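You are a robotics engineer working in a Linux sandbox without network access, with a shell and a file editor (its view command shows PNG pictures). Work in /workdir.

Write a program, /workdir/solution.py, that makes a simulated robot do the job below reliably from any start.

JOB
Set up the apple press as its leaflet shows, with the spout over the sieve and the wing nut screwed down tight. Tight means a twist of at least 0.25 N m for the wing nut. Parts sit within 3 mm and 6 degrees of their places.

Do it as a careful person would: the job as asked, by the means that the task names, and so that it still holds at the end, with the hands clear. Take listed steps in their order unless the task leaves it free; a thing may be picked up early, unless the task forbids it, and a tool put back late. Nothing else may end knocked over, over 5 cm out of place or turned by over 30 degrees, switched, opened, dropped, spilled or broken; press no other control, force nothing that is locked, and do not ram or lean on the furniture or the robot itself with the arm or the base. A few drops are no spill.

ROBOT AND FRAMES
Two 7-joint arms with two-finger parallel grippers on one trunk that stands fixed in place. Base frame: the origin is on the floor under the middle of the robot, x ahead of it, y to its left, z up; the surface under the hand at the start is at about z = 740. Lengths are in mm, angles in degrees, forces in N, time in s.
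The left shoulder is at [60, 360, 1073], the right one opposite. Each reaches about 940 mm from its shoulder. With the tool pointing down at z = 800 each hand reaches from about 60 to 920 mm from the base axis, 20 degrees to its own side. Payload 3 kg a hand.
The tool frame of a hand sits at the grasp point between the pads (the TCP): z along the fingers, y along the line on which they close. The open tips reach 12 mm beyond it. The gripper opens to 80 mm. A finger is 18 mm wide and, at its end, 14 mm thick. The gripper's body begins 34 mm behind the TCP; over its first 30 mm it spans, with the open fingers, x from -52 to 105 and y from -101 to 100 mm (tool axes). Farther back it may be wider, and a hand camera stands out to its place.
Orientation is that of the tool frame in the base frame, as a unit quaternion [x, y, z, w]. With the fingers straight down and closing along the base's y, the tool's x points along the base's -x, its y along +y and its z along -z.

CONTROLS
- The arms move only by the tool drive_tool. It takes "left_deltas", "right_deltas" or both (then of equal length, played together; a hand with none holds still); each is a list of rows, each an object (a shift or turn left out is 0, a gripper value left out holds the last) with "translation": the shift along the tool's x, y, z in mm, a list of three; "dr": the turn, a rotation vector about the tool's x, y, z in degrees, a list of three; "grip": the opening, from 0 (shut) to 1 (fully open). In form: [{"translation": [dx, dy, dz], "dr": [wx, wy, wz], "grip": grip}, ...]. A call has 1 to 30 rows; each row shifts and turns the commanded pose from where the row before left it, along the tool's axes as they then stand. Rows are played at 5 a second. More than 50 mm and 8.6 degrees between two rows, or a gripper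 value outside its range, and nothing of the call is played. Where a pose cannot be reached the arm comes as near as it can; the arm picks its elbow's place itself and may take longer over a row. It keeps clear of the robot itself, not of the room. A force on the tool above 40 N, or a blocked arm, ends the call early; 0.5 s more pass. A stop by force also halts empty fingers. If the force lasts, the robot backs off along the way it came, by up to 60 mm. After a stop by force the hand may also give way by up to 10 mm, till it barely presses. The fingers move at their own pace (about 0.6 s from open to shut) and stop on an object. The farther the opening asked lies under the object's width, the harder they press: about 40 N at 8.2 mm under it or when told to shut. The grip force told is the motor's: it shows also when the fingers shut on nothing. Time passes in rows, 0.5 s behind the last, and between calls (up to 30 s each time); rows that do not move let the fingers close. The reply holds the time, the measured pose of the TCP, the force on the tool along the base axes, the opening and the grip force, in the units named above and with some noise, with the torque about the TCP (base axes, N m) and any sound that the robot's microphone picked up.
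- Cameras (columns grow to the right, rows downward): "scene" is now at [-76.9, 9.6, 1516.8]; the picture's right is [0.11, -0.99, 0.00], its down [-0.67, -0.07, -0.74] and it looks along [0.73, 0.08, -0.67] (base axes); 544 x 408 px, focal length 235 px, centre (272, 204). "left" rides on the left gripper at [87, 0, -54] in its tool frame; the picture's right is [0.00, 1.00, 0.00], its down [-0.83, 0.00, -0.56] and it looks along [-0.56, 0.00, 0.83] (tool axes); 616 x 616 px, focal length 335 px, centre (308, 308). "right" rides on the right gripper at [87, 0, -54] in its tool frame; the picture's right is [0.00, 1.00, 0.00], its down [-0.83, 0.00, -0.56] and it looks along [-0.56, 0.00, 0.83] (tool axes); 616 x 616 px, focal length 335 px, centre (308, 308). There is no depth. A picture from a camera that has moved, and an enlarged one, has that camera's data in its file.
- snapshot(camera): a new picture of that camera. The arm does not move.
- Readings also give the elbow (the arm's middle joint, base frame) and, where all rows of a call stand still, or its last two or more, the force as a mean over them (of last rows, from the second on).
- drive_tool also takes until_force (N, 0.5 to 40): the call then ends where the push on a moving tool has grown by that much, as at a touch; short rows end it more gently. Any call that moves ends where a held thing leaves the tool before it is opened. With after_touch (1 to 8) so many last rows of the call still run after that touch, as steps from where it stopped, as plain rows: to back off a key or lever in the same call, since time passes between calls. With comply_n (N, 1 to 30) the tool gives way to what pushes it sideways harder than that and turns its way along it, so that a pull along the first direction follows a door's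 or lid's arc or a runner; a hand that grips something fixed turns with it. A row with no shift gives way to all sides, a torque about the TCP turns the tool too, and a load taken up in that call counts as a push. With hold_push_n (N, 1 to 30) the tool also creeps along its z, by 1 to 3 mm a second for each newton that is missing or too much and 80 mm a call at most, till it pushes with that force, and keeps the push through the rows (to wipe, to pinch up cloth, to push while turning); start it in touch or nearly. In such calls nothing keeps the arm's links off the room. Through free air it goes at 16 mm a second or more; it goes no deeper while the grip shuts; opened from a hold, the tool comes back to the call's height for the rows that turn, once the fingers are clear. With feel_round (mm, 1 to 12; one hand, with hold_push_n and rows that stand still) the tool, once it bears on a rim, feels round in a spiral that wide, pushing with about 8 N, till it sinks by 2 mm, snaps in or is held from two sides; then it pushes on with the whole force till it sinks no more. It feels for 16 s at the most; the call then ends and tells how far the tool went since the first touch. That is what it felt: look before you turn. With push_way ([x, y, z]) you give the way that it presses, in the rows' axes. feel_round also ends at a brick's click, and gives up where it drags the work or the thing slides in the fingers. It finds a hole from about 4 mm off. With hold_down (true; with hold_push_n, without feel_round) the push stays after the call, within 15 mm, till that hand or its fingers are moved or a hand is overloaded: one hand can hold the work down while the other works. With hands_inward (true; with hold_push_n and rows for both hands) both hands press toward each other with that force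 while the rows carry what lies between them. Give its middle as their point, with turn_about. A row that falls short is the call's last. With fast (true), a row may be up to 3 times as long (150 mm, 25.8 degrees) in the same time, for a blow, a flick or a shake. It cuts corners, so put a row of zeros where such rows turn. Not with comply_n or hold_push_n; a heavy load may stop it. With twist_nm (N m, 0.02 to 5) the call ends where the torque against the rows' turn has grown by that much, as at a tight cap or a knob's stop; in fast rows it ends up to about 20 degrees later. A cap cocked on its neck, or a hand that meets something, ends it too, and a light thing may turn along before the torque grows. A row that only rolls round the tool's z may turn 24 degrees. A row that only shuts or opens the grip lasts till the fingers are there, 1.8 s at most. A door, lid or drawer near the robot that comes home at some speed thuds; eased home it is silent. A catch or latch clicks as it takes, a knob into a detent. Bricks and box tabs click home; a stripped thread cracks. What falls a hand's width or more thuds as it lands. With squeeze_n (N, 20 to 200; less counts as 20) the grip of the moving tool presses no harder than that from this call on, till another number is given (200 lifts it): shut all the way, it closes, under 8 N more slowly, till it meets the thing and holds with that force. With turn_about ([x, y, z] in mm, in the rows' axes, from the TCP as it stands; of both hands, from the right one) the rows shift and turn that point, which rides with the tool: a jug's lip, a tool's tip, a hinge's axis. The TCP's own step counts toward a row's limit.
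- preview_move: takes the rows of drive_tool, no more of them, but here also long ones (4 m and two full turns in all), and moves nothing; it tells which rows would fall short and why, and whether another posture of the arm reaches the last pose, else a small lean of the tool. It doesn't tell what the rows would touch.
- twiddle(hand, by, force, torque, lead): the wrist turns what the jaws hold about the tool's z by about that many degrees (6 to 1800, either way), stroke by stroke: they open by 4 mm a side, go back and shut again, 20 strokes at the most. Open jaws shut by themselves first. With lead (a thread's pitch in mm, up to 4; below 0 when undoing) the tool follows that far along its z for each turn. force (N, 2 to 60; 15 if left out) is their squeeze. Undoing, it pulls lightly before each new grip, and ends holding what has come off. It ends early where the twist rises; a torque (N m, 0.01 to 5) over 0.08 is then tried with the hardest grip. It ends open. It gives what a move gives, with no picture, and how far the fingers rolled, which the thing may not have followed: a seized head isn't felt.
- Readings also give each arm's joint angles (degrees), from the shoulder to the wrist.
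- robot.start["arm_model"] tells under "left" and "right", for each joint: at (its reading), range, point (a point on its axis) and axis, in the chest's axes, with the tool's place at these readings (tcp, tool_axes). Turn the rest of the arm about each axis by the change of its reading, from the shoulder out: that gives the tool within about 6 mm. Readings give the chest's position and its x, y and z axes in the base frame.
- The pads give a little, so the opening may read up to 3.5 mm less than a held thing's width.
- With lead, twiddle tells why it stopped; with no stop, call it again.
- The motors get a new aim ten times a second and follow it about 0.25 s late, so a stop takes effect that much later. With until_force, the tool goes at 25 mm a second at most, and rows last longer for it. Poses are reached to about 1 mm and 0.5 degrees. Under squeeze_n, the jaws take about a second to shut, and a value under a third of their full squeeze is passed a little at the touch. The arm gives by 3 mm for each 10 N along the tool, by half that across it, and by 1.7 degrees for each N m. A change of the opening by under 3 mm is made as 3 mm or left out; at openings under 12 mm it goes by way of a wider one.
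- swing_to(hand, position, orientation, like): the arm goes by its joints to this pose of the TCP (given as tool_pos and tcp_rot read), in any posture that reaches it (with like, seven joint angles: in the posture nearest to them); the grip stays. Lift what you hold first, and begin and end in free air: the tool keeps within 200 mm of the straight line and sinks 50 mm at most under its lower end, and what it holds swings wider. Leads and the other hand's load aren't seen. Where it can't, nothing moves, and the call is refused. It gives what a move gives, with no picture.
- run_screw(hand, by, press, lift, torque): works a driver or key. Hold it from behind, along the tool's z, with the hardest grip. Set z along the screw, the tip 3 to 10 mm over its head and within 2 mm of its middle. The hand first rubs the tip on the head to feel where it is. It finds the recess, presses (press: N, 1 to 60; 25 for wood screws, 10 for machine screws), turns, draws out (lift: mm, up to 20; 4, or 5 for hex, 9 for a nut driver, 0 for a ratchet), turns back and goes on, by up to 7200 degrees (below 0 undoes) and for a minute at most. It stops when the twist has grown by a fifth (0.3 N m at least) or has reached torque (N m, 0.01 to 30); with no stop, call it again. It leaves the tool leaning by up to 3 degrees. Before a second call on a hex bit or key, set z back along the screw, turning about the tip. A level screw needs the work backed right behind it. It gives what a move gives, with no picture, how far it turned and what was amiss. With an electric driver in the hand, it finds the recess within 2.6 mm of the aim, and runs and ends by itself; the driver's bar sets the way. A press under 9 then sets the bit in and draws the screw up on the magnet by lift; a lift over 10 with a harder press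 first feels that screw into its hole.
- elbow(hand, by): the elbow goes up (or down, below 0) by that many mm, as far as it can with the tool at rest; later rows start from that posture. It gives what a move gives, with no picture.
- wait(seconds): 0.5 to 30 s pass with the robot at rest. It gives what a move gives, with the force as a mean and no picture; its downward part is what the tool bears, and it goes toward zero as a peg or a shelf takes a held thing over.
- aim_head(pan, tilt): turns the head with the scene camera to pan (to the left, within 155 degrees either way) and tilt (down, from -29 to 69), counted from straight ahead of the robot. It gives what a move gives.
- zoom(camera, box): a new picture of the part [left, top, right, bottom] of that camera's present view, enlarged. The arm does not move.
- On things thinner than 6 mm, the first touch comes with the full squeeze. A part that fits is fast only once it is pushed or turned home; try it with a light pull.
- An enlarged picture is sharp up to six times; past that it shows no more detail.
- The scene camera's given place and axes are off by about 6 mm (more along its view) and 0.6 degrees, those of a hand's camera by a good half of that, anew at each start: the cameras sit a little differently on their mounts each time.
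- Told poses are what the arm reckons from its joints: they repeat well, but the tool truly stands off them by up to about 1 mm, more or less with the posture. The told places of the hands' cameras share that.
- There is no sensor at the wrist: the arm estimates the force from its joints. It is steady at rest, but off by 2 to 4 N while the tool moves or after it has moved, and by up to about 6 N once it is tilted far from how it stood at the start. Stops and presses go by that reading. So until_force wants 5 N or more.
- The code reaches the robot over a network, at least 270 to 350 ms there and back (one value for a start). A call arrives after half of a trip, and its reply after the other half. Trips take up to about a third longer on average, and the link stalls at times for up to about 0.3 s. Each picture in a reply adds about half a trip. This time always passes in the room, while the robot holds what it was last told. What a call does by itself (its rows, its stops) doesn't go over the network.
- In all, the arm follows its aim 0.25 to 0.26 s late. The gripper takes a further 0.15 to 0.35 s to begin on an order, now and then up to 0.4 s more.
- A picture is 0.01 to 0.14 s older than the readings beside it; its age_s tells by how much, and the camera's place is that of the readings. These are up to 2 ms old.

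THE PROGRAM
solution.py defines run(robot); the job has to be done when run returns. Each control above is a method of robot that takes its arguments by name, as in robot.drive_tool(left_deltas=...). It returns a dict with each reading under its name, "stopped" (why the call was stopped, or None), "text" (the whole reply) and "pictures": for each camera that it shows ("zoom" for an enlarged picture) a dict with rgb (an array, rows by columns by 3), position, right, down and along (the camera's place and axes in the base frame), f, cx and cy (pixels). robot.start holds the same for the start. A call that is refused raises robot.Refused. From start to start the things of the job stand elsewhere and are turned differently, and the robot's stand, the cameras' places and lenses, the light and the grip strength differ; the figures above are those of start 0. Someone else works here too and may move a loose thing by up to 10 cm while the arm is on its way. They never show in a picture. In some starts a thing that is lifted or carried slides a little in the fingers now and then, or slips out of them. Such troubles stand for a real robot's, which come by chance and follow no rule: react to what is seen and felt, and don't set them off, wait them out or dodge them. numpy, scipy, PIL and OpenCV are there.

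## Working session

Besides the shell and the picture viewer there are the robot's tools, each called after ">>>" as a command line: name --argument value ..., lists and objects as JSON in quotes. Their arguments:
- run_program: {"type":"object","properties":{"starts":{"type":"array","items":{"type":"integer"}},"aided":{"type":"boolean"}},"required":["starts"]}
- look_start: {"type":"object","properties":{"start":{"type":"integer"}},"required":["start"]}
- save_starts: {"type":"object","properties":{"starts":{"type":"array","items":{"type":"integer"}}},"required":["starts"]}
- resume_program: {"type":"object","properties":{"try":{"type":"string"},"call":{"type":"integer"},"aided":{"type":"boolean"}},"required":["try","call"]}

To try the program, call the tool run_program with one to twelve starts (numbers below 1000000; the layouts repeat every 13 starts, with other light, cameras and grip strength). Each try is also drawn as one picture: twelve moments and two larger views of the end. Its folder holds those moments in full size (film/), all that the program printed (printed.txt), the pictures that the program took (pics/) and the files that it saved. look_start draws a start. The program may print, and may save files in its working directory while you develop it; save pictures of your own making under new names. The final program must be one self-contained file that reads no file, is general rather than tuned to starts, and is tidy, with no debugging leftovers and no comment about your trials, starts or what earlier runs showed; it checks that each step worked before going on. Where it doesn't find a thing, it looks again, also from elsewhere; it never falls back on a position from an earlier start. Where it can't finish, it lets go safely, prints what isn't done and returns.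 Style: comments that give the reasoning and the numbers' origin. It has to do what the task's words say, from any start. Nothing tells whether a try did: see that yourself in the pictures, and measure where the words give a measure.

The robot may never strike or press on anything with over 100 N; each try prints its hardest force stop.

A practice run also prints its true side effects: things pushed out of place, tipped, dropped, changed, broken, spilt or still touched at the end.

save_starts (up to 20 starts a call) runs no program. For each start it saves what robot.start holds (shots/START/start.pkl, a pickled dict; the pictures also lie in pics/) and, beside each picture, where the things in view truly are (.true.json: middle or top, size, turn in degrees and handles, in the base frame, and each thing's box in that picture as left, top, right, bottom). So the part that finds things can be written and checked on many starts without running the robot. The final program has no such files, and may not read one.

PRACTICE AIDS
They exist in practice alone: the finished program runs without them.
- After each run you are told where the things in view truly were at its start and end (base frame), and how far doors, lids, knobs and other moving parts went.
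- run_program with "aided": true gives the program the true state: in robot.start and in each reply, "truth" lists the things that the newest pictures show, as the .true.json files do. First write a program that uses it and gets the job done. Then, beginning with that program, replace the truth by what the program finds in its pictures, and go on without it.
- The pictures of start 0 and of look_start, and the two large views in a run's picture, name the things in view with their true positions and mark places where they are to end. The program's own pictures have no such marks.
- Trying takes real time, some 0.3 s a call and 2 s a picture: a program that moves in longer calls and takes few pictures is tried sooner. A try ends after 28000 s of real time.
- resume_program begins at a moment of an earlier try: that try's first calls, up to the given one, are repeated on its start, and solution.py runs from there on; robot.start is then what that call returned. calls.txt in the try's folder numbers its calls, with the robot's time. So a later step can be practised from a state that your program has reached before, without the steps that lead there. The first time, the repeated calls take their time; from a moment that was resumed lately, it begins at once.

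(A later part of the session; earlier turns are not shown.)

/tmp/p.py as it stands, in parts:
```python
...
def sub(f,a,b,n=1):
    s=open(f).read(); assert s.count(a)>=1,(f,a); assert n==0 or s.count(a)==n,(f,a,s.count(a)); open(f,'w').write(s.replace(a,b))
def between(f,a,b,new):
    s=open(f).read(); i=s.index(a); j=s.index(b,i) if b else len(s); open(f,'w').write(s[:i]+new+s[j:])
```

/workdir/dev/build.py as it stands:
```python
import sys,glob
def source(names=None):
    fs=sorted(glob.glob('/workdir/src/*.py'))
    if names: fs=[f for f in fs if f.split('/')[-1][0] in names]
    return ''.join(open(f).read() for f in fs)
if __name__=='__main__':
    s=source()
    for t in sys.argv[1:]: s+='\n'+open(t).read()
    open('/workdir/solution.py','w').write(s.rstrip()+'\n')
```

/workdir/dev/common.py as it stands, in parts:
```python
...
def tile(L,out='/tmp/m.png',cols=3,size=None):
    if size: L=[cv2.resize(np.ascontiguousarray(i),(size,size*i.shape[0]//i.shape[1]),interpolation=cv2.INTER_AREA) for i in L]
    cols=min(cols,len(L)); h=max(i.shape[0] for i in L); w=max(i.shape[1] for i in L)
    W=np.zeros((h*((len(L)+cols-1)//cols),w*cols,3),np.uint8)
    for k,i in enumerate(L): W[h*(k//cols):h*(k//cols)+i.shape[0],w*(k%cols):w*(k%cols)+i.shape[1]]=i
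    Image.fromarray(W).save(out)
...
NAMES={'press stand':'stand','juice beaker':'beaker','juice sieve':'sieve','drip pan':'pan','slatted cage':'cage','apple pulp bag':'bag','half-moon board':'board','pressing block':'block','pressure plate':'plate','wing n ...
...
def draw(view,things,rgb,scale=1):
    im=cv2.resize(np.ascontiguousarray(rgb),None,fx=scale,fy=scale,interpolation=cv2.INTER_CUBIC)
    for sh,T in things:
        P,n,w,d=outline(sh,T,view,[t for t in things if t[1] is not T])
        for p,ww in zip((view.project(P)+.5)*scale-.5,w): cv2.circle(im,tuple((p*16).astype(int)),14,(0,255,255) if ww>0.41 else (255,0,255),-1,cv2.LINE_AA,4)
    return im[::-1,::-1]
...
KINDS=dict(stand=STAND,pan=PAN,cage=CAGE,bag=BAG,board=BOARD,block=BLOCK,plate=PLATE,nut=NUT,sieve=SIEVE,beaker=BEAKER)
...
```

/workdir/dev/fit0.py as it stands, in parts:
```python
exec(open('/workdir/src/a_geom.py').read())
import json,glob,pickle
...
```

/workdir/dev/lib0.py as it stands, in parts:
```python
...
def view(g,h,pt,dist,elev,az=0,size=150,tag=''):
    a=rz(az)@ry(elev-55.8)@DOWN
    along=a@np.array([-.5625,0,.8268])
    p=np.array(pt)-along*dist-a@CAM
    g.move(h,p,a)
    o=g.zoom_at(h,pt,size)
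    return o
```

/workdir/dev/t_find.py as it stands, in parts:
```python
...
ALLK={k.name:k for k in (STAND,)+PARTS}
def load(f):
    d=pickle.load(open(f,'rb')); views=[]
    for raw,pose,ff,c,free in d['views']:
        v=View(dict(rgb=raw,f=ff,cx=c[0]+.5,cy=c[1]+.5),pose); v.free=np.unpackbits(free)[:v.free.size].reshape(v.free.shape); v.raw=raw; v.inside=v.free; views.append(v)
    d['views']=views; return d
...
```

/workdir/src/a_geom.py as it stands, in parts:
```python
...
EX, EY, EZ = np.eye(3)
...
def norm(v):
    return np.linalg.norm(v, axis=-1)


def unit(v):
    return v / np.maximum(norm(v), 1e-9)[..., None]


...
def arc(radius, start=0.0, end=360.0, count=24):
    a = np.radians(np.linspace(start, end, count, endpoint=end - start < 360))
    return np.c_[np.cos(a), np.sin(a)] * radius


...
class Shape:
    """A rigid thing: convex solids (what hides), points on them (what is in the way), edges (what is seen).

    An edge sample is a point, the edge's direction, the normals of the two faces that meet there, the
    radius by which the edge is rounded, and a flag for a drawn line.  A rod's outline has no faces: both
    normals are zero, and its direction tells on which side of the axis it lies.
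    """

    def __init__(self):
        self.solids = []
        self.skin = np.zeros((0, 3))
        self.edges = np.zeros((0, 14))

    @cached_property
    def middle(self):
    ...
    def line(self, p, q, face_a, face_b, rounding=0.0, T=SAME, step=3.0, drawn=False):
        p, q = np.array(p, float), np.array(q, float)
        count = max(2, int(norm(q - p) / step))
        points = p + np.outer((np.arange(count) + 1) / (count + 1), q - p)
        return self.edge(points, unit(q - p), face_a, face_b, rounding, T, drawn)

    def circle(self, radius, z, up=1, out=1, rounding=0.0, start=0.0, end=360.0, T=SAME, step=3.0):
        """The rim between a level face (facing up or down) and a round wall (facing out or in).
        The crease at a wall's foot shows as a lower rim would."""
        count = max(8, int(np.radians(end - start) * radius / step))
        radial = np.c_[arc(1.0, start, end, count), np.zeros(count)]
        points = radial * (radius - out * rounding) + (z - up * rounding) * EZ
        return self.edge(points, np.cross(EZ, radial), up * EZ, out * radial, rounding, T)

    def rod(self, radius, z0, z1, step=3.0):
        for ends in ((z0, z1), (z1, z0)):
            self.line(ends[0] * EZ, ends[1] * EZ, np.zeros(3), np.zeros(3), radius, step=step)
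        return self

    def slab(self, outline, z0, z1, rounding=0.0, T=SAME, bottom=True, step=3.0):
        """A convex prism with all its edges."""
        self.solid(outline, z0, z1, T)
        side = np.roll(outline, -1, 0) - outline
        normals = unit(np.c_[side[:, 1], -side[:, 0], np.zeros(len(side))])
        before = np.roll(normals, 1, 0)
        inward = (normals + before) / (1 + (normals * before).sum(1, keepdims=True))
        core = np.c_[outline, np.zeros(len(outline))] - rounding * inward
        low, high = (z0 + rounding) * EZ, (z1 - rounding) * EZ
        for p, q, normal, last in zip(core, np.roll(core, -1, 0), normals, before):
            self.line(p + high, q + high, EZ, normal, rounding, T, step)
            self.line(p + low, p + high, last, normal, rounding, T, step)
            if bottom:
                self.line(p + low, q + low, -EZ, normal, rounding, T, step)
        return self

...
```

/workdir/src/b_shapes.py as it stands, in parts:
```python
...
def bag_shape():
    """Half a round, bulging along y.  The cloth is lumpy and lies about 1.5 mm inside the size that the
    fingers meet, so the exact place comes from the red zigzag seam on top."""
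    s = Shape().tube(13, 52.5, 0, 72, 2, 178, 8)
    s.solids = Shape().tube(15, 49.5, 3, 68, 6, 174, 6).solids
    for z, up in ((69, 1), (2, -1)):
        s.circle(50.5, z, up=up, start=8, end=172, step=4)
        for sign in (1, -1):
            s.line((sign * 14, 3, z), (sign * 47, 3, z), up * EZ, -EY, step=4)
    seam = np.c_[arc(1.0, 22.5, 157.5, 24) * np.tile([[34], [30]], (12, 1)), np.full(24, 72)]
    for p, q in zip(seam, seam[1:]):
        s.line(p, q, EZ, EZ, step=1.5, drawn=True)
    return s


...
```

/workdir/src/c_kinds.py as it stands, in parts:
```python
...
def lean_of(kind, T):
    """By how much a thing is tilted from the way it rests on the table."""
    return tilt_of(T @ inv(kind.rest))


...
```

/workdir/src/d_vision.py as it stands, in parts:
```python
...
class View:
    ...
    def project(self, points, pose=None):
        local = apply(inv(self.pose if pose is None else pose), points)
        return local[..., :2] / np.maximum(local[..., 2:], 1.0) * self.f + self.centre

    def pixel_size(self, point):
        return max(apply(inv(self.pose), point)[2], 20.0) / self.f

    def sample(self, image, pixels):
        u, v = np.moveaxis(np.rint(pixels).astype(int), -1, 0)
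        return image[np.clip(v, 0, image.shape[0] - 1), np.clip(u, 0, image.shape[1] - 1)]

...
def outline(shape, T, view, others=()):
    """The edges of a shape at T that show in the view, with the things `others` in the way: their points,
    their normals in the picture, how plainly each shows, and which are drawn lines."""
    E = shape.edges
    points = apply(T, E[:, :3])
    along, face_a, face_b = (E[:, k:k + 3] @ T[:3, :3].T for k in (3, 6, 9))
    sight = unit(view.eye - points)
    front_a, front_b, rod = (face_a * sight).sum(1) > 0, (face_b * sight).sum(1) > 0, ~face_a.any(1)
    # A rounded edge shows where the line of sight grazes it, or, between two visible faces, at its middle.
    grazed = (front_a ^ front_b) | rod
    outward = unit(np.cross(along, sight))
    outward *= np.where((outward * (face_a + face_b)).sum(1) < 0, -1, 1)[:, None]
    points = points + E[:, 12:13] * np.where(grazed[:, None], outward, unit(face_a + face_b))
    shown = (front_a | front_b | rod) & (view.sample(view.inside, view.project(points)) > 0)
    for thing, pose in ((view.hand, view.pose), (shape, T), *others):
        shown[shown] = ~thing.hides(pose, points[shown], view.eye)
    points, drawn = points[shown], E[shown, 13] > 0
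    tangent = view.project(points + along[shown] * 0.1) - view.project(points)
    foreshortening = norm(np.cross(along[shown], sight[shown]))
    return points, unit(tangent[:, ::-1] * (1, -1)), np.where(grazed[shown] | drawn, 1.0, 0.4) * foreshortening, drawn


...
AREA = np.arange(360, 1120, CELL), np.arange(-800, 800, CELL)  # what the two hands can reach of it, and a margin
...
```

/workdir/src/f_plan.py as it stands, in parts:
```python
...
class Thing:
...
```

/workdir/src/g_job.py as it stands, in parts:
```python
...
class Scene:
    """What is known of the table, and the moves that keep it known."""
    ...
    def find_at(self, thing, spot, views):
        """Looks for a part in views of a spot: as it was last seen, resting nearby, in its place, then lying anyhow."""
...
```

```bash
cd /workdir && cat dev/t_find.py dev/edges.py dev/t_grip.py; ls runs | tail -30; ls runs/034_start28
```

```text
from common import *
ALLK={k.name:k for k in (STAND,)+PARTS}
def load(f):
    d=pickle.load(open(f,'rb')); views=[]
    for raw,pose,ff,c,free in d['views']:
        v=View(dict(rgb=raw,f=ff,cx=c[0]+.5,cy=c[1]+.5),pose); v.free=np.unpackbits(free)[:v.free.size].reshape(v.free.shape); v.raw=raw; v.inside=v.free; views.append(v)
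    d['views']=views; return d
if __name__=='__main__':
  _ff=find_fallen
  def find_fallen(kind,views,spot,known,tilts):
    t=time.process_time(); r=_ff(kind,views,spot,known,tilts)
    print('   fallen',kind.name,tilts[0],None if r[0] is None else (apply(r[0],kind.shape.middle),round(lean_of(kind,r[0]))),round(r[1],2),f'{time.process_time()-t:.0f}s'); return r
  _st=settle
  def settle(kind,T,views,known):
    r=_st(kind,T,views,known); print(f' [{r[1]:.2f} {lean_of(kind,r[0]):.0f}]',end=''); return r
  import common; common.settle=settle; common.find_fallen=find_fallen
  for f in sorted(sum([glob.glob(f'/workdir/runs/{a}') for a in sys.argv[1:]],[])):
    d=load(f); s=Scene.__new__(Scene); s.things=[Thing(ALLK[n],T) for n,T in d['known']]; s.stand=s.things[0]; s.built=d.get('built',[0]*14); s.top=np.ones((len(AREA[0]),len(AREA[1])),bool)
    for last in ([d['last'],None] if d['last'] is not None else [None]):
        th=Thing(ALLK[d['kind']],last); t=time.process_time()
        r=s.find_at(th,d['spot'],d['views'])
        tr=min((np.array(t_['centre']) for t_ in d['truth'] if KINDS.get(NAMES.get(t_['name']))is th.kind),key=lambda c:norm(c-d['spot'])) if d['truth'] else None
        print(f.split('runs/')[1],d['kind'],last is not None,r,th.pose is not None and (th.middle,round(lean_of(th.kind,th.pose),1),round(yaw_of(th.pose),1)),tr,f'{time.process_time()-t:.1f}s',flush=True)
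# per edge group: how often it is found, and its offsets along its two face normals.  edges.py kind
import sys; sys.path.insert(0,'/workdir/dev')
import build
_src=build.source()
build.source=lambda names=None:_src.replace("        self.edges = np.vstack([self.edges, rows])\n","        self.edges = np.vstack([self.edges, rows]); GROUP.update({r.tobytes():(id(self),len(GROUP)) for r in rows})\n").replace("EX, EY, EZ = np.eye(3)","EX, EY, EZ = np.eye(3); GROUP={}")
exec(open('/workdir/dev/common.py').read())
ALLK={k.name:k for k in (STAND,)+PARTS}
def load_fit(f):
    d=pickle.load(open(f,'rb')); run=f.split('/fits')[0]
    calls=[int(l.split()[0]) for l in open(run+'/log.txt') if ' snapshot ' in l or ' zoom ' in l]
    pf=sorted((p for p in glob.glob(run+'/pics/*.png') if '/000_' not in p),key=lambda p:int(p.split('/')[-1].split('_')[0]))[calls.index(d['pic']):]
    rgb=np.array(Image.open(pf[0]).convert('RGB'))
    import re
    op=[float(re.search(r' o=([-\d.]+)',l)[1]) for l in open(run+'/log.txt') if re.match(r' *\d+ t=',l) and int(l.split()[0])<d['pic']][-1]
    mount=CAMERA if d['frame'] is None else inv(d['frame'])@d['pose']
    v=hand_view(dict(rgb=rgb,f=d['f'],cx=d['centre'][0]+.5,cy=d['centre'][1]+.5),d['pose']@inv(mount),mount,op); v.raw=rgb
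    return d,v,[(ALLK[n].shape,P) for n,P in d['others']]
def samples(name):
    kind=KINDS[name]; out=[]
    for f in sorted(glob.glob(f'/workdir/runs/02*/fits/*_{name}.pkl')):
        d=pickle.load(open(f,'rb'))
        if d['share']>0.45 and abs((d['X']@inv(kind.rest))[2,3]-740)<1.2 and lean_of(kind,d['X'])<2 and d['pic']:
            d,v,o=load_fit(f); X=d['X']@inv(kind.rest); out.append(([v],flat_pose(X[0,3],X[1,3],740,yaw_of(X))@kind.rest,o))
    out=out[::1+len(out)//60]
    CAL=pickle.load(open('/workdir/dev/cal.pkl','rb'))
    for f in SURVEYS[::2]:
        truth,log,start=pickle.load(open(f,'rb')); tp=true_poses(truth)
        views=[hand_view(e['pic'],shift(*CAL[f,e['side']][2])@told_tool(e['pic']),CAL[f,e['side']][0],80) for e in log if e['tag'] in('survey','stand')]
        T=[T for n,T in tp if n==name][0]; o=[(KINDS[n].shape,P) for n,P in tp if P is not T and norm(P[:2,3]-T[:2,3])<250]
        out.append((best_views(kind,T,views,o)[:4],T,o))
    return out
if __name__=='__main__':
    name=sys.argv[1]; kind=KINDS[name]; sh=kind.shape; S=samples(name); E0=sh.edges.copy()
    gid=np.array([GROUP[r.tobytes()][1] for r in E0]); gs=sorted(set(gid)); R={g:[] for g in gs}; shares=[]
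    for views,T,o in S:
        sh.edges=E0; T,share=fit(sh,T,views,(2,2,.05,.01,.01,2 if kind.period else .01),o); shares.append(share)
        for v in views:
            for g in gs:
                sh.edges=E0[gid==g]; P,n,w,dr=outline(sh,T,v,o)
                if not len(P): continue
                E=sh.edges[cKDTree(apply(T,sh.edges[:,:3])).query(P)[1]]
                size=v.pixel_size(P.mean(0)); px=v.project(P); off,st=nearest_edges(v,px,n,dr,np.full(len(P),max(2,2.0/size)))
                J=np.stack([((v.project(P+E[:,k:k+3]@T[:3,:3].T*.1)-px)*n).sum(1)*10*size for k in(6,9)],1)
                R[g].append(np.c_[off*size,st,J,w,np.full(len(P),size)])
    print(len(S),'samples; shares',np.percentile(shares,[0,10,50,90]).round(2))
    for g in gs:
        if not R[g]: continue
        r=np.vstack(R[g]); E=E0[gid==g]; ok=r[:,1]>.03; w=ok/(r[:,5]+.3)**2; x=np.zeros(2)
        for _ in range(8):
            ww=w/(1+((r[:,0]-r[:,2:4]@x)/.4)**2); x=np.linalg.solve(r[:,2:4].T@(r[:,2:4]*ww[:,None])+np.eye(2)*.01*ww.sum()+1e-9*np.eye(2),r[:,2:4].T@(r[:,0]*ww))
        hit=lambda x,m:(ok&(np.abs(r[:,0]-r[:,2:4]@x)<np.maximum(.5,.6*r[:,5])))[m].mean() if m.any() else np.nan
        print(f"{str(E[0,:3].round(1)):22s} r{norm(E[0,:2]):5.1f} a{E[0,6:9].round(0).astype(int)} b{E[0,9:12].round(1)} wt{r[:,4].sum()/len(S):5.1f} hit out {hit(0*x,r[:,4]==1):.2f}>{hit(x,r[:,4]==1):.2f} in {hit(0*x,r[:,4]<1):.2f}>{hit(x,r[:,4]<1):.2f} st{np.median(r[:,1]):.2f} da {x[0]:5.2f} db {x[1]:5.2f}")
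__name__='x'; exec(open('/workdir/dev/edges.py').read())
class A:
    holding=True; offset=np.zeros(3)
class J(Job):
    def __init__(s): pass
    def shoot(s,arm): return Shot(None,s.tool,0)
    def view_of(s,arm,shot): return s.view
    def near(s,*a): return s.others
rng=np.random.default_rng(0); R={}; FIRST={}
fs=[f for f in sorted(glob.glob('/workdir/runs/02[2-9]*/fits/*_*.pkl')) if 'truth' not in f and not f.endswith('b.pkl')]
ref=None
for f in fs:
    d=pickle.load(open(f,'rb')); name=f.split('_')[-1][:-4]
    if d['frame'] is None: ref=None; continue
    if len(sys.argv)>1 and name not in sys.argv[1:]: continue
    d,v,o=load_fit(f); kind=KINDS[name]; j=J(); j.tool,j.view,j.others=d['frame'],v,o
    first=ref is None
    if first:
        a=A(); a.held=Thing(kind); a.grip=inv(d['frame'])@d['T']; ok=j.measure_grip(a,True); ref=a.grip; m=kind.shape.middle
        FIRST.setdefault(name,[]).append(f"{norm(apply(d['frame']@ref,m)-apply(d['T'],m)):.1f}{'' if ok else '!'}")
    if first: continue
    out=[]
    for slide in (np.zeros(6),np.r_[rng.uniform(-7,7),0,rng.uniform(-5,5),0,rng.uniform(-10,10),0]):
        a=A(); a.held=Thing(kind); a.grip=nudged(SAME,slide)@ref; ok=j.measure_grip(a)
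        m=kind.shape.middle; out.append((ok,norm(apply(a.grip,m)-apply(ref,m)),norm(rotvec_of(a.grip@inv(ref)))))
    R.setdefault(name,[]).append((f[18:].split('/')[0][5:]+':'+f.split('/')[-1][:4],*out))
for n,L in R.items():
    for k,t in((1,'still'),(2,'slid ')):
        e=np.array([l[k][1:] for l in L]); print(n,t,len(L),'median',np.median(e,0).round(1),'p90',np.percentile(e,90,0).round(1),*[f"{l[0]}{'' if l[k][0] else '!'}({l[k][1]:.0f},{l[k][2]:.0f})" for l in L if not l[k][0] or l[k][1]>2 or l[k][2]>4])
for n in FIRST: print(n,*FIRST[n])
021_start0
021_start1
021_start3
021_start5
022_start0
022_start10
022_start3
023_start3
024_start14
024_start43
024_start45
024_start46
025_start46
026_start46
027_start46
028_start46
029_start46
030_start46
031_start46
032_start46
033_start46
034_start26
034_start27
034_start28
034_start30
034_start32
034_start33
034_start34
034_start35
035_start46
calls.txt
film
film.png
find_131.pkl
find_181.pkl
find_197.pkl
find_229.pkl
find_245.pkl
find_254.pkl
find_271.pkl
find_283.pkl
find_363.pkl
find_388.pkl
fits
log.txt
pics
printed.txt
solution.py
state_112.pkl
state_122.pkl
state_140.pkl
state_159.pkl
state_181.pkl
state_188.pkl
state_206.pkl
state_229.pkl
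state_236.pkl
state_254.pkl
state_262.pkl
state_283.pkl
state_300.pkl
state_313.pkl
state_330.pkl
state_346.pkl
state_354.pkl
state_372.pkl
state_379.pkl
state_397.pkl
state_44.pkl
state_61.pkl
state_79.pkl
state_96.pkl
```

```bash
cd /workdir && grep -n "find_at\|TROUBLE\|== \|fallen" runs/034_start28/log.txt | sed -n 1,80p | cut -c1-170
```

```text
72:== take beaker right g2 cost=0.1 from [495.74 166.68 739.98] yaw -105 to [520.97   9.7  758.02] yaw -137 cpu=11
89:== put [520.97   9.7  758.02] -136.6
110:== take sieve left g3 cost=0.1 from [534.76 293.49 740.01] yaw 150 to [520.97  10.29 790.06] yaw 43 cpu=13
126:== put [520.97  10.29 790.06] 43.4
148:== take drip pan right g3 cost=2.6 from [688.75 228.92 739.9 ] yaw 179 to [623.73   6.88 820.02] yaw 178 cpu=20
164:== put [623.73   6.88 820.02] 178.4
187:== take cage right g2 cost=1.6 from [ 746.81 -192.75  740.03] yaw -136 to [623.73   6.88 823.32] yaw -128 cpu=24
201:== put [623.73   6.88 823.32] -127.6
223:== take pulp bag left g20 cost=0.9 from [648.37 376.07 740.01] yaw -72 to [623.73   7.48 848.66] yaw 88 cpu=26
240:== put [623.73   7.48 823.66] 88.4
242:TROUBLE put a pulp bag slipped out of the fingers
244:== recover
245:== search pulp bag
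259:!! fallen pulp bag 0 (array([624.81, 242.64, 782.18]), 42) 0.36 9s
260:!! fallen pulp bag 45.0 (array([620.8 , 236.74, 777.15]), 179) 0.96 16s
261:!! find_at pulp bag True (array([620.8 , 236.74, 777.15]), 179)
263:== inspect
281:== take pulp bag left g5 cost=1.0 from [796.47 355.43 740.  ] yaw -76 to [623.73   7.48 848.66] yaw 88 cpu=55
297:== put [623.73   7.48 823.66] 88.4
321:== take pulp bag left g76 cost=9.6 from [607.05 259.11 813.31] yaw 33 to [696.06 424.39 788.99] yaw -87 cpu=61
335:== lay_down
346:== search pulp bag
360:!! fallen pulp bag 0 (array([760.29, 386.77, 798.68]), 45) 0.34 13s
361:!! fallen pulp bag 45.0 (array([753.74, 396.99, 767.94]), 84) 0.81 23s
362:!! find_at pulp bag True (array([753.74, 396.99, 767.94]), 84)
364:== take pulp bag left g71 cost=6.3 from [722.13 419.52 790.09] yaw -131 to [674.48 240.   740.  ] yaw 90 cpu=101
377:TROUBLE take the fingers did not close on a pulp bag as they should
379:== recover
380:== search pulp bag
394:!! find_at pulp bag True (array([757.21, 402.85, 768.07]), 85)
396:== inspect
415:== take pulp bag left g221 cost=6.1 from [724.79 423.48 790.89] yaw -128 to [672.05 549.48 777.02] yaw 88 cpu=108
430:== lay_down
442:== search pulp bag
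456:!! fallen pulp bag 0 (array([598.63, 551.68, 776.35]), 42) 0.0 10s
457:!! fallen pulp bag 45.0 (array([598.56, 551.96, 773.79]), 97) 0.91 18s
458:!! find_at pulp bag True (array([598.56, 551.96, 773.79]), 97)
460:== take pulp bag left g71 cost=6.6 from [566.55 557.06 804.55] yaw -93 to [648.   266.48 740.  ] yaw 180 cpu=140
473:TROUBLE take the fingers did not close on a pulp bag as they should
475:== recover
476:== search pulp bag
490:!! find_at pulp bag True (array([598.89, 552.96, 772.72]), 95)
492:== inspect
509:!! fallen pulp bag 0 (array([654.21,   2.14, 872.66]), 31) 0.6 9s
510:!! find_at pulp bag True (array([654.21,   2.14, 872.66]), 31)
513:== take pulp bag left g7 cost=3.0 from [613.47   6.75 854.89] yaw -99 to [623.73   7.48 848.66] yaw 88 cpu=158
527:TROUBLE take the fingers did not close on a pulp bag as they should
529:== recover
530:== search pulp bag
545:!! find_at pulp bag True (array([594.4 ,  10.16, 859.4 ]), 0)
547:== inspect
568:!! find_at cage True (array([620.32,   7.55, 864.23]), 0)
571:== take cage right g2 cost=1.0 from [620.25   7.5  824.23] yaw 52 to [ 652. -452.  740.] yaw -120 cpu=168
589:== lay_down
603:== take pulp bag right g8 cost=1.2 from [621.16   9.52 823.61] yaw 89 to [ 722.93 -178.76  740.  ] yaw 120 cpu=185
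618:== lay_down
630:== take cage right g2 cost=1.5 from [ 652.67 -453.7   740.  ] yaw -122 to [623.73   6.88 823.32] yaw -128 cpu=188
644:== put [623.73   6.88 823.32] -127.6
666:== take pulp bag right g8 cost=1.1 from [ 721.43 -178.19  740.01] yaw 120 to [623.73   6.88 848.32] yaw 88 cpu=190
680:== put [623.73   6.88 823.32] 88.4
704:== take pulp bag left g71 cost=5.7 from [565.88 558.72 802.29] yaw -94 to [674.48 240.   740.  ] yaw 90 cpu=193
719:TROUBLE take the fingers did not close on a pulp bag as they should
721:== recover
722:== search pulp bag
736:!! fallen pulp bag 0 (array([574.77, 559.98, 794.27]), 20) 0.31 11s
737:!! find_at pulp bag True (array([592.82, 576.54, 774.76]), 93)
739:== inspect
758:== take pulp bag left g68 cost=6.6 from [558.01 573.22 802.59] yaw -75 to [648.   266.48 740.  ] yaw 180 cpu=208
771:TROUBLE take the fingers did not close on a pulp bag as they should
773:== recover
774:== search pulp bag
788:!! find_at pulp bag True (array([592.21, 579.77, 770.63]), 92)
790:== inspect
809:== take pulp bag left g71 cost=6.8 from [561.8  561.7  797.96] yaw -67 to [648.   266.48 740.  ] yaw 180 cpu=212
823:TROUBLE take the fingers did not close on a pulp bag as they should
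829:== end cpu 213
```

```bash
cd /workdir && grep -n "find_at\|TROUBLE\|== \|fallen" runs/034_start32/log.txt | sed -n 1,90p | cut -c1-170
```

```text
72:== take beaker right g2 cost=0.1 from [515.57 264.26 740.01] yaw -105 to [522.79 101.5  758.06] yaw -133 cpu=12
89:== put [522.79 101.5  758.06] -133.4
91:TROUBLE put a beaker slipped out of the fingers
93:== recover
94:== search beaker
110:!! find_at beaker True (array([521.76, 102.78, 783.85]), 0)
112:== inspect
128:== take sieve left g2 cost=0.1 from [827.23 326.31 740.  ] yaw 135 to [522.24 102.41 789.74] yaw 137 cpu=17
142:== put [522.24 102.41 789.74] 136.5
163:== drag block left g678 cost=21.1 from [790.3   80.32 739.96] yaw 156 to [795.48 130.05 739.96] yaw 156 cpu=27
178:== drag block left g692 cost=2.4 from [796.75 128.67 739.96] yaw 156 to [803.1  278.53 739.96] yaw 156 cpu=36
192:== search block
206:!! find_at block True (array([797.12, 148.14, 750.04]), 0)
208:== drag block left g673 cost=2.1 from [797.12 148.14 740.04] yaw 158 to [799.82 298.11 740.04] yaw 158 cpu=45
222:== search block
236:!! find_at block True (array([795.27, 151.25, 750.03]), 0)
238:== drag block left g673 cost=3.0 from [795.27 151.25 740.03] yaw 157 to [796.74 251.23 740.03] yaw 157 cpu=55
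254:== take drip pan left g31 cost=2.3 from [677.44 339.5  739.93] yaw 172 to [625.   105.13 820.04] yaw -178 cpu=59
268:== put [625.   105.13 820.04] -178.5
289:== take cage left g2 cost=1.5 from [740.24 -85.9  739.96] yaw 140 to [625.   105.13 823.34] yaw -160 cpu=62
303:== put [625.   105.13 823.34] -160.5
324:== take pulp bag left g20 cost=0.8 from [736.1  529.82 740.  ] yaw 134 to [625.   105.13 848.34] yaw 92 cpu=64
338:== put [625.   105.13 823.34] 91.5
361:== take pulp bag left g8 cost=1.2 from [958.94 316.48 739.99] yaw 2 to [625.   105.13 848.34] yaw -88 cpu=66
375:== put [625.   105.13 823.34] -88.5
377:TROUBLE put a pulp bag slipped out of the fingers
379:== recover
380:== search pulp bag
395:!! fallen pulp bag 0 (array([862.92, 315.4 , 788.08]), 21) 0.29 13s
396:!! fallen pulp bag 45.0 (array([882.11, 326.54, 767.04]), 94) 0.93 22s
397:!! find_at pulp bag True (array([882.11, 326.54, 767.04]), 94)
399:== inspect
418:== take pulp bag left g221 cost=7.1 from [854.23 306.46 795.61] yaw -47 to [661.21 558.71 782.35] yaw 67 cpu=108
432:TROUBLE take a pulp bag slipped out of the fingers
434:== recover
435:== search pulp bag
449:!! find_at pulp bag True (array([865.98, 320.9 , 779.77]), 98)
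451:== inspect
470:== take pulp bag left g270 cost=6.6 from [838.13 301.68 808.95] yaw -36 to [689.23 463.86 778.78] yaw 66 cpu=114
483:TROUBLE take the fingers did not close on a pulp bag as they should
485:== recover
486:== search pulp bag
500:!! fallen pulp bag 0 (array([839.56, 304.6 , 794.71]), 25) 0.28 10s
501:!! fallen pulp bag 45.0 (array([845.82, 298.55, 767.11]), 92) 0.88 19s
502:!! find_at pulp bag True (array([845.82, 298.55, 767.11]), 92)
504:== inspect
523:== take pulp bag left g220 cost=6.4 from [825.94 269.52 794.66] yaw -42 to [664.44 571.45 781.49] yaw 84 cpu=148
537:== lay_down
549:== search pulp bag
565:!! fallen pulp bag 0 (array([592.11, 581.97, 773.95]), 40) 0.0 12s
566:!! fallen pulp bag 45.0 (array([592.13, 579.69, 772.22]), 105) 0.86 20s
567:!! find_at pulp bag True (array([592.13, 579.69, 772.22]), 105)
572:== take pulp bag left g271 cost=6.7 from [564.84 588.3  806.55] yaw -97 to [748.93 509.33 776.78] yaw -16 cpu=186
585:TROUBLE take the fingers did not close on a pulp bag as they should
587:== recover
588:== search pulp bag
602:!! find_at pulp bag True (array([591.79, 580.86, 769.96]), 100)
604:== inspect
623:== take pulp bag left g71 cost=5.9 from [561.88 590.25 801.81] yaw -98 to [670.93 493.24 740.  ] yaw 120 cpu=190
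637:TROUBLE take a pulp bag slipped out of the fingers
639:== recover
640:== search pulp bag
654:!! find_at pulp bag True (array([590.54, 576.06, 770.28]), 99)
656:== inspect
675:== take pulp bag left g71 cost=6.3 from [559.9  585.48 801.42] yaw -98 to [670.93 493.24 740.  ] yaw 120 cpu=194
688:TROUBLE take the fingers did not close on a pulp bag as they should
690:== recover
691:== search pulp bag
708:!! find_at pulp bag True (array([590.17, 572.75, 770.93]), 100)
710:== inspect
732:== take pulp bag left g71 cost=8.8 from [559.74 579.47 802.96] yaw -96 to [589.24 678.93 740.  ] yaw 150 cpu=199
746:TROUBLE take a pulp bag slipped out of the fingers
748:== recover
749:== search pulp bag
763:!! find_at pulp bag True (array([589.08, 570.81, 771.13]), 98)
765:== inspect
784:== take pulp bag left g71 cost=12.3 from [557.69 577.12 802.31] yaw -95 to [589.24 678.93 740.  ] yaw 150 cpu=205
798:TROUBLE take a pulp bag slipped out of the fingers
804:== end cpu 205
```

```bash
cd /workdir && cat > dev/showfind.py <<'EOF'
# showfind.py file [half]: crops round the truth, with the fitted outline
__name__='x'; exec(open('/workdir/dev/t_find.py').read())
f=glob.glob('/workdir/runs/'+sys.argv[1])[0]; d=load(f); kind=ALLK[d['kind']]
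s=Scene.__new__(Scene); s.things=[Thing(ALLK[n],T) for n,T in d['known']]; s.stand=s.things[0]; s.built=d.get('built',[0]*14); s.top=np.ones((len(AREA[0]),len(AREA[1])),bool)
th=Thing(kind,d['last']); r=s.find_at(th,d['spot'],d['views']); T=th.pose
tr=min((t_ for t_ in d['truth'] if KINDS.get(NAMES.get(t_['name']))is kind),key=lambda t:norm(np.array(t['centre'])-d['spot']))
print(r,th.middle,lean_of(kind,T),tr); print(T)
L=[]
for v in d['views']:
    c=v.project(th.middle); h=int(70/v.pixel_size(th.middle)); x0,y0=np.clip(c-h,0,616-2*h).astype(int)
    for things in ([],[(kind.shape,T)]):
        im=draw(v,things,v.raw.astype(np.uint8),3)[::-1,::-1]; L.append(im[3*y0:3*(y0+2*h),3*x0:3*(x0+2*h)][::-1,::-1])
tile(L[::2]+L[1::2],cols=len(L)//2,size=380)
EOF
OMP_NUM_THREADS=1 python3 dev/showfind.py '034_start28/find_197.pkl'
```

```text
True [757.21 402.85 768.07] 84.8778368691037 {'name': 'apple pulp bag', 'centre': [756.0, 404.0, 765.0], 'size': [105.0, 51.0, 72.0], 'yaw': 52.0, 'tilt': 90, 'foot_top_z': [732.0, 798.0]}
[[ -0.61   0.17   0.78 724.79]
 [ -0.78   0.07  -0.62 423.48]
 [ -0.16  -0.98   0.09 790.89]
 [  0.     0.     0.     1.  ]]
```

View /tmp/m.png

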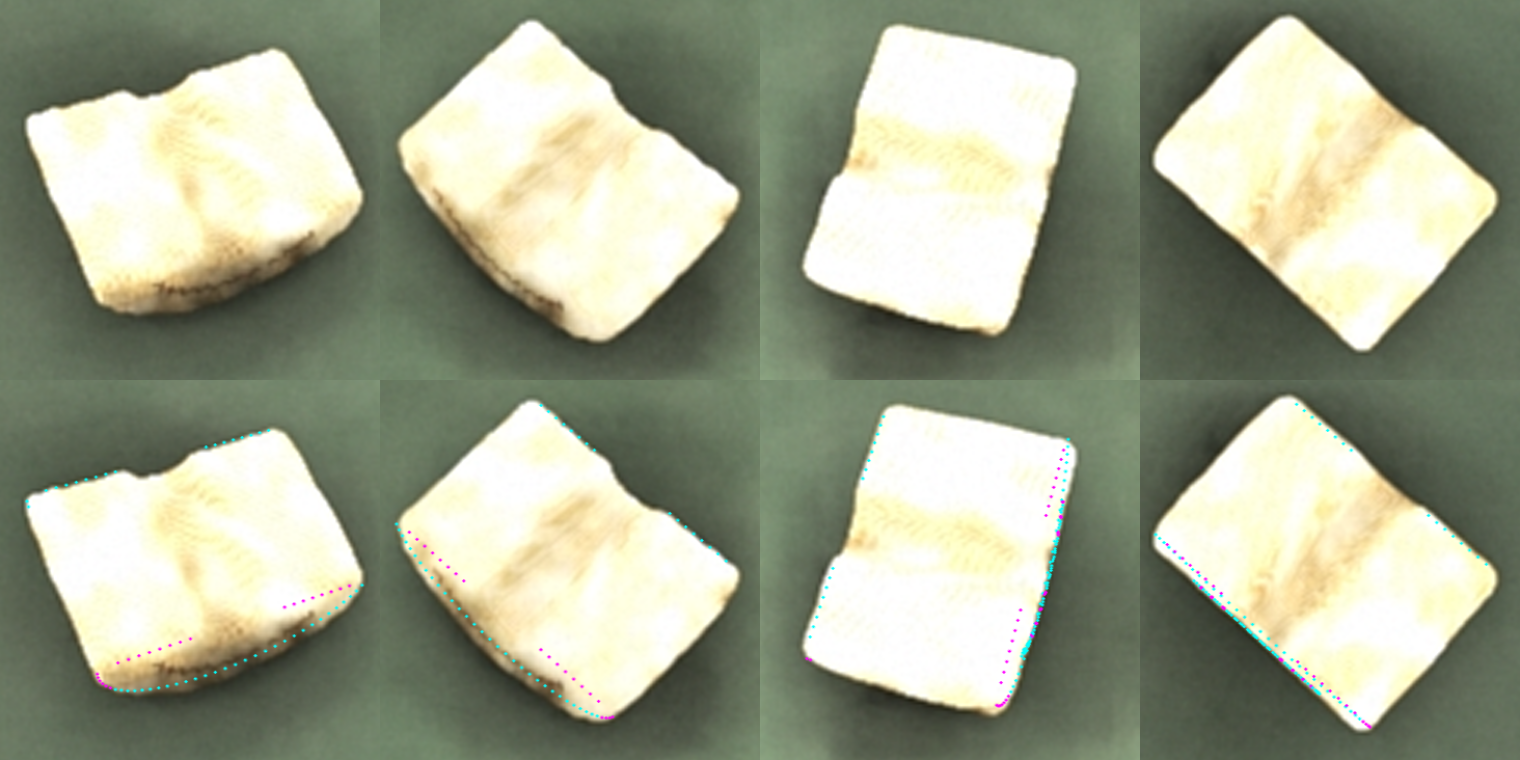

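```bash
cd /workdir && cp -r src /tmp/src_034 && cat > /tmp/e.py <<'EOF'
import sys; sys.path.insert(0,'/workdir/dev')
from p import *
sub('src/a_geom.py','''    radius by which the edge is rounded, and a flag for a drawn line.  A rod's outline has no faces: both
    normals are zero, and its direction tells on which side of the axis it lies.
''','''    radius by which the edge is rounded, and a flag for a drawn line.  The point is on the rounding's axis.
''')
between('src/a_geom.py','    def rod(self','    def slab','''    def rod(self, radius, z0, z1, step=3.0, start=0.0, end=359.9):
        """The outline of a round wall: three edges that are all rounding."""
        normals = np.c_[arc(1.0, start, end, 4), np.zeros(4)]
        for face_a, face_b in zip(normals, normals[1:]):
            self.line(z0 * EZ, z1 * EZ, face_a, face_b, radius, step=step)
        return self

''')
between('src/d_vision.py','    sight = unit(view.eye - points)\n    front_a','    for thing, pose in ((view.hand','''    sight, rounding = view.eye - points, E[:, 12]
    front_a, front_b = ((face * sight).sum(1) > rounding for face in (face_a, face_b))
    # A rounded edge shows where the line of sight grazes it, or, if it is narrow, between two visible faces.
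    grazed = front_a ^ front_b
    outward = np.cross(along, sight)
    sine = np.minimum(rounding / np.maximum(norm(outward), 1e-9), 1.0)[:, None]
    outward, facing = unit(outward), unit(np.cross(outward, along))
    outward *= np.where((outward * (face_a + face_b)).sum(1) < 0, -1, 1)[:, None]
    points = points + rounding[:, None] * np.where(grazed[:, None], outward * np.sqrt(1 - sine ** 2) + facing * sine,
                                                   unit(face_a + face_b))
    shown = (grazed | front_a & (rounding < 3)) & (view.sample(view.inside, view.project(points)) > 0)
''')
sub('src/d_vision.py','norm(np.cross(along[shown], sight[shown]))','norm(np.cross(along[shown], unit(sight[shown])))')
between('src/b_shapes.py','    for z, up in ((69, 1), (2, -1)):','    seam =','''    s.rod(50.5, 6, 66, 4, 10, 170)
    for z, up in ((70, 1), (1.5, -1)):
        s.circle(50.5, z, up, 1, 5, 12, 168, step=4).circle(13, z, up, -1, 5, 50, 130, step=2)
        for sign in (1, -1):
            s.line((sign * 17, 8, z - 5 * up), (sign * 45, 8, z - 5 * up), up * EZ, -EY, 5, step=4)
    for sign in (1, -1):
        s.line((sign * 45, 8, 6), (sign * 45, 8, 66), unit(np.array([sign, 0.17, 0])), -EY, 5, step=4)
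''')
EOF
python3 /tmp/e.py && OMP_NUM_THREADS=1 python3 dev/showfind.py '034_start28/find_197.pkl'
```

```text
True [755.92 402.07 772.05] 88.64843276229674 {'name': 'apple pulp bag', 'centre': [756.0, 404.0, 765.0], 'size': [105.0, 51.0, 72.0], 'yaw': 52.0, 'tilt': 90, 'foot_top_z': [732.0, 798.0]}
[[ -0.6    0.05   0.8  725.9 ]
 [ -0.8    0.03  -0.61 423.07]
 [ -0.06  -1.     0.02 797.63]
 [  0.     0.     0.     1.  ]]
```

View /tmp/m.png

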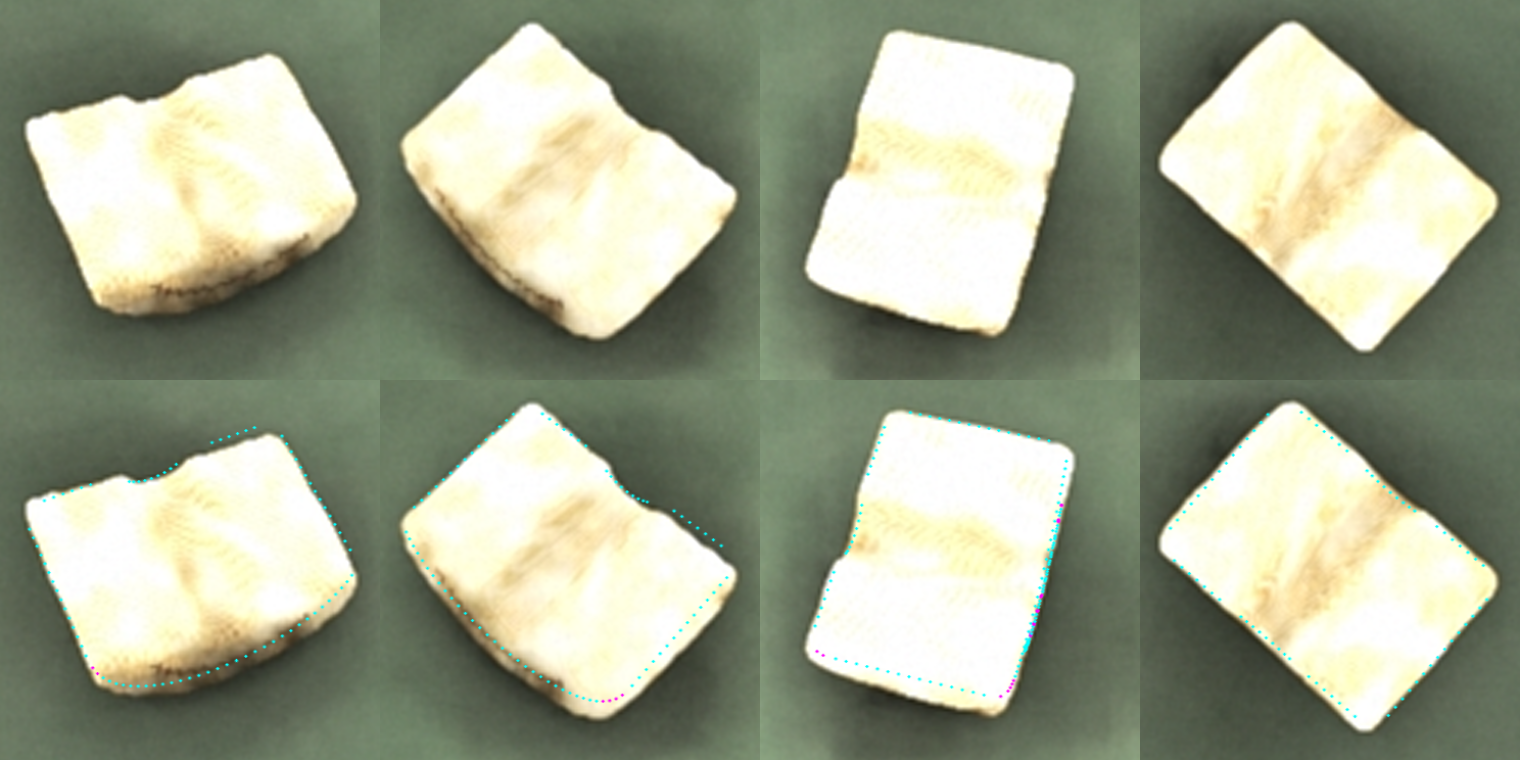

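```bash
cd /workdir && cat > /tmp/t.py <<'EOF'
__name__='x'; exec(open('/workdir/dev/t_find.py').read())
for f in sorted(glob.glob('/workdir/runs/*/find_*.pkl')):
    d=pickle.load(open(f,'rb'))
    if not d['truth']: print(f,'no truth'); continue
    kind=ALLK[d['kind']]
    c=[t_ for t_ in d['truth'] if KINDS.get(NAMES.get(t_['name']))is kind]
    tr=min(c,key=lambda t:norm(np.array(t['centre'])-d['spot'])) if c else None
    print(f[14:],d['kind'],tr and {k:v for k,v in tr.items() if k not in('name','size')})
EOF
OMP_NUM_THREADS=1 python3 /tmp/t.py
```

```text
Traceback (most recent call last):
  File "/tmp/t.py", line 1, in <module>
    __name__='x'; exec(open('/workdir/dev/t_find.py').read())
                  ~~~~^^^^^^^^^^^^^^^^^^^^^^^^^^^^^^^^^^^^^^^
  File "<string>", line 1, in <module>
ModuleNotFoundError: No module named 'common'
```

```bash
cd /workdir && PYTHONPATH=dev OMP_NUM_THREADS=1 python3 /tmp/t.py
```

```text
Traceback (most recent call last):
  File "/tmp/t.py", line 1, in <module>
    __name__='x'; exec(open('/workdir/dev/t_find.py').read())
                  ~~~~^^^^^^^^^^^^^^^^^^^^^^^^^^^^^^^^^^^^^^^
  File "<string>", line 1, in <module>
  File "/workdir/dev/common.py", line 3, in <module>
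    exec(compile(source(),'src','exec'))
    ~~~~^^^^^^^^^^^^^^^^^^^^^^^^^^^^^^^^
  File "src", line 6, in <module>
ModuleNotFoundError: No module named 'cv2'
```

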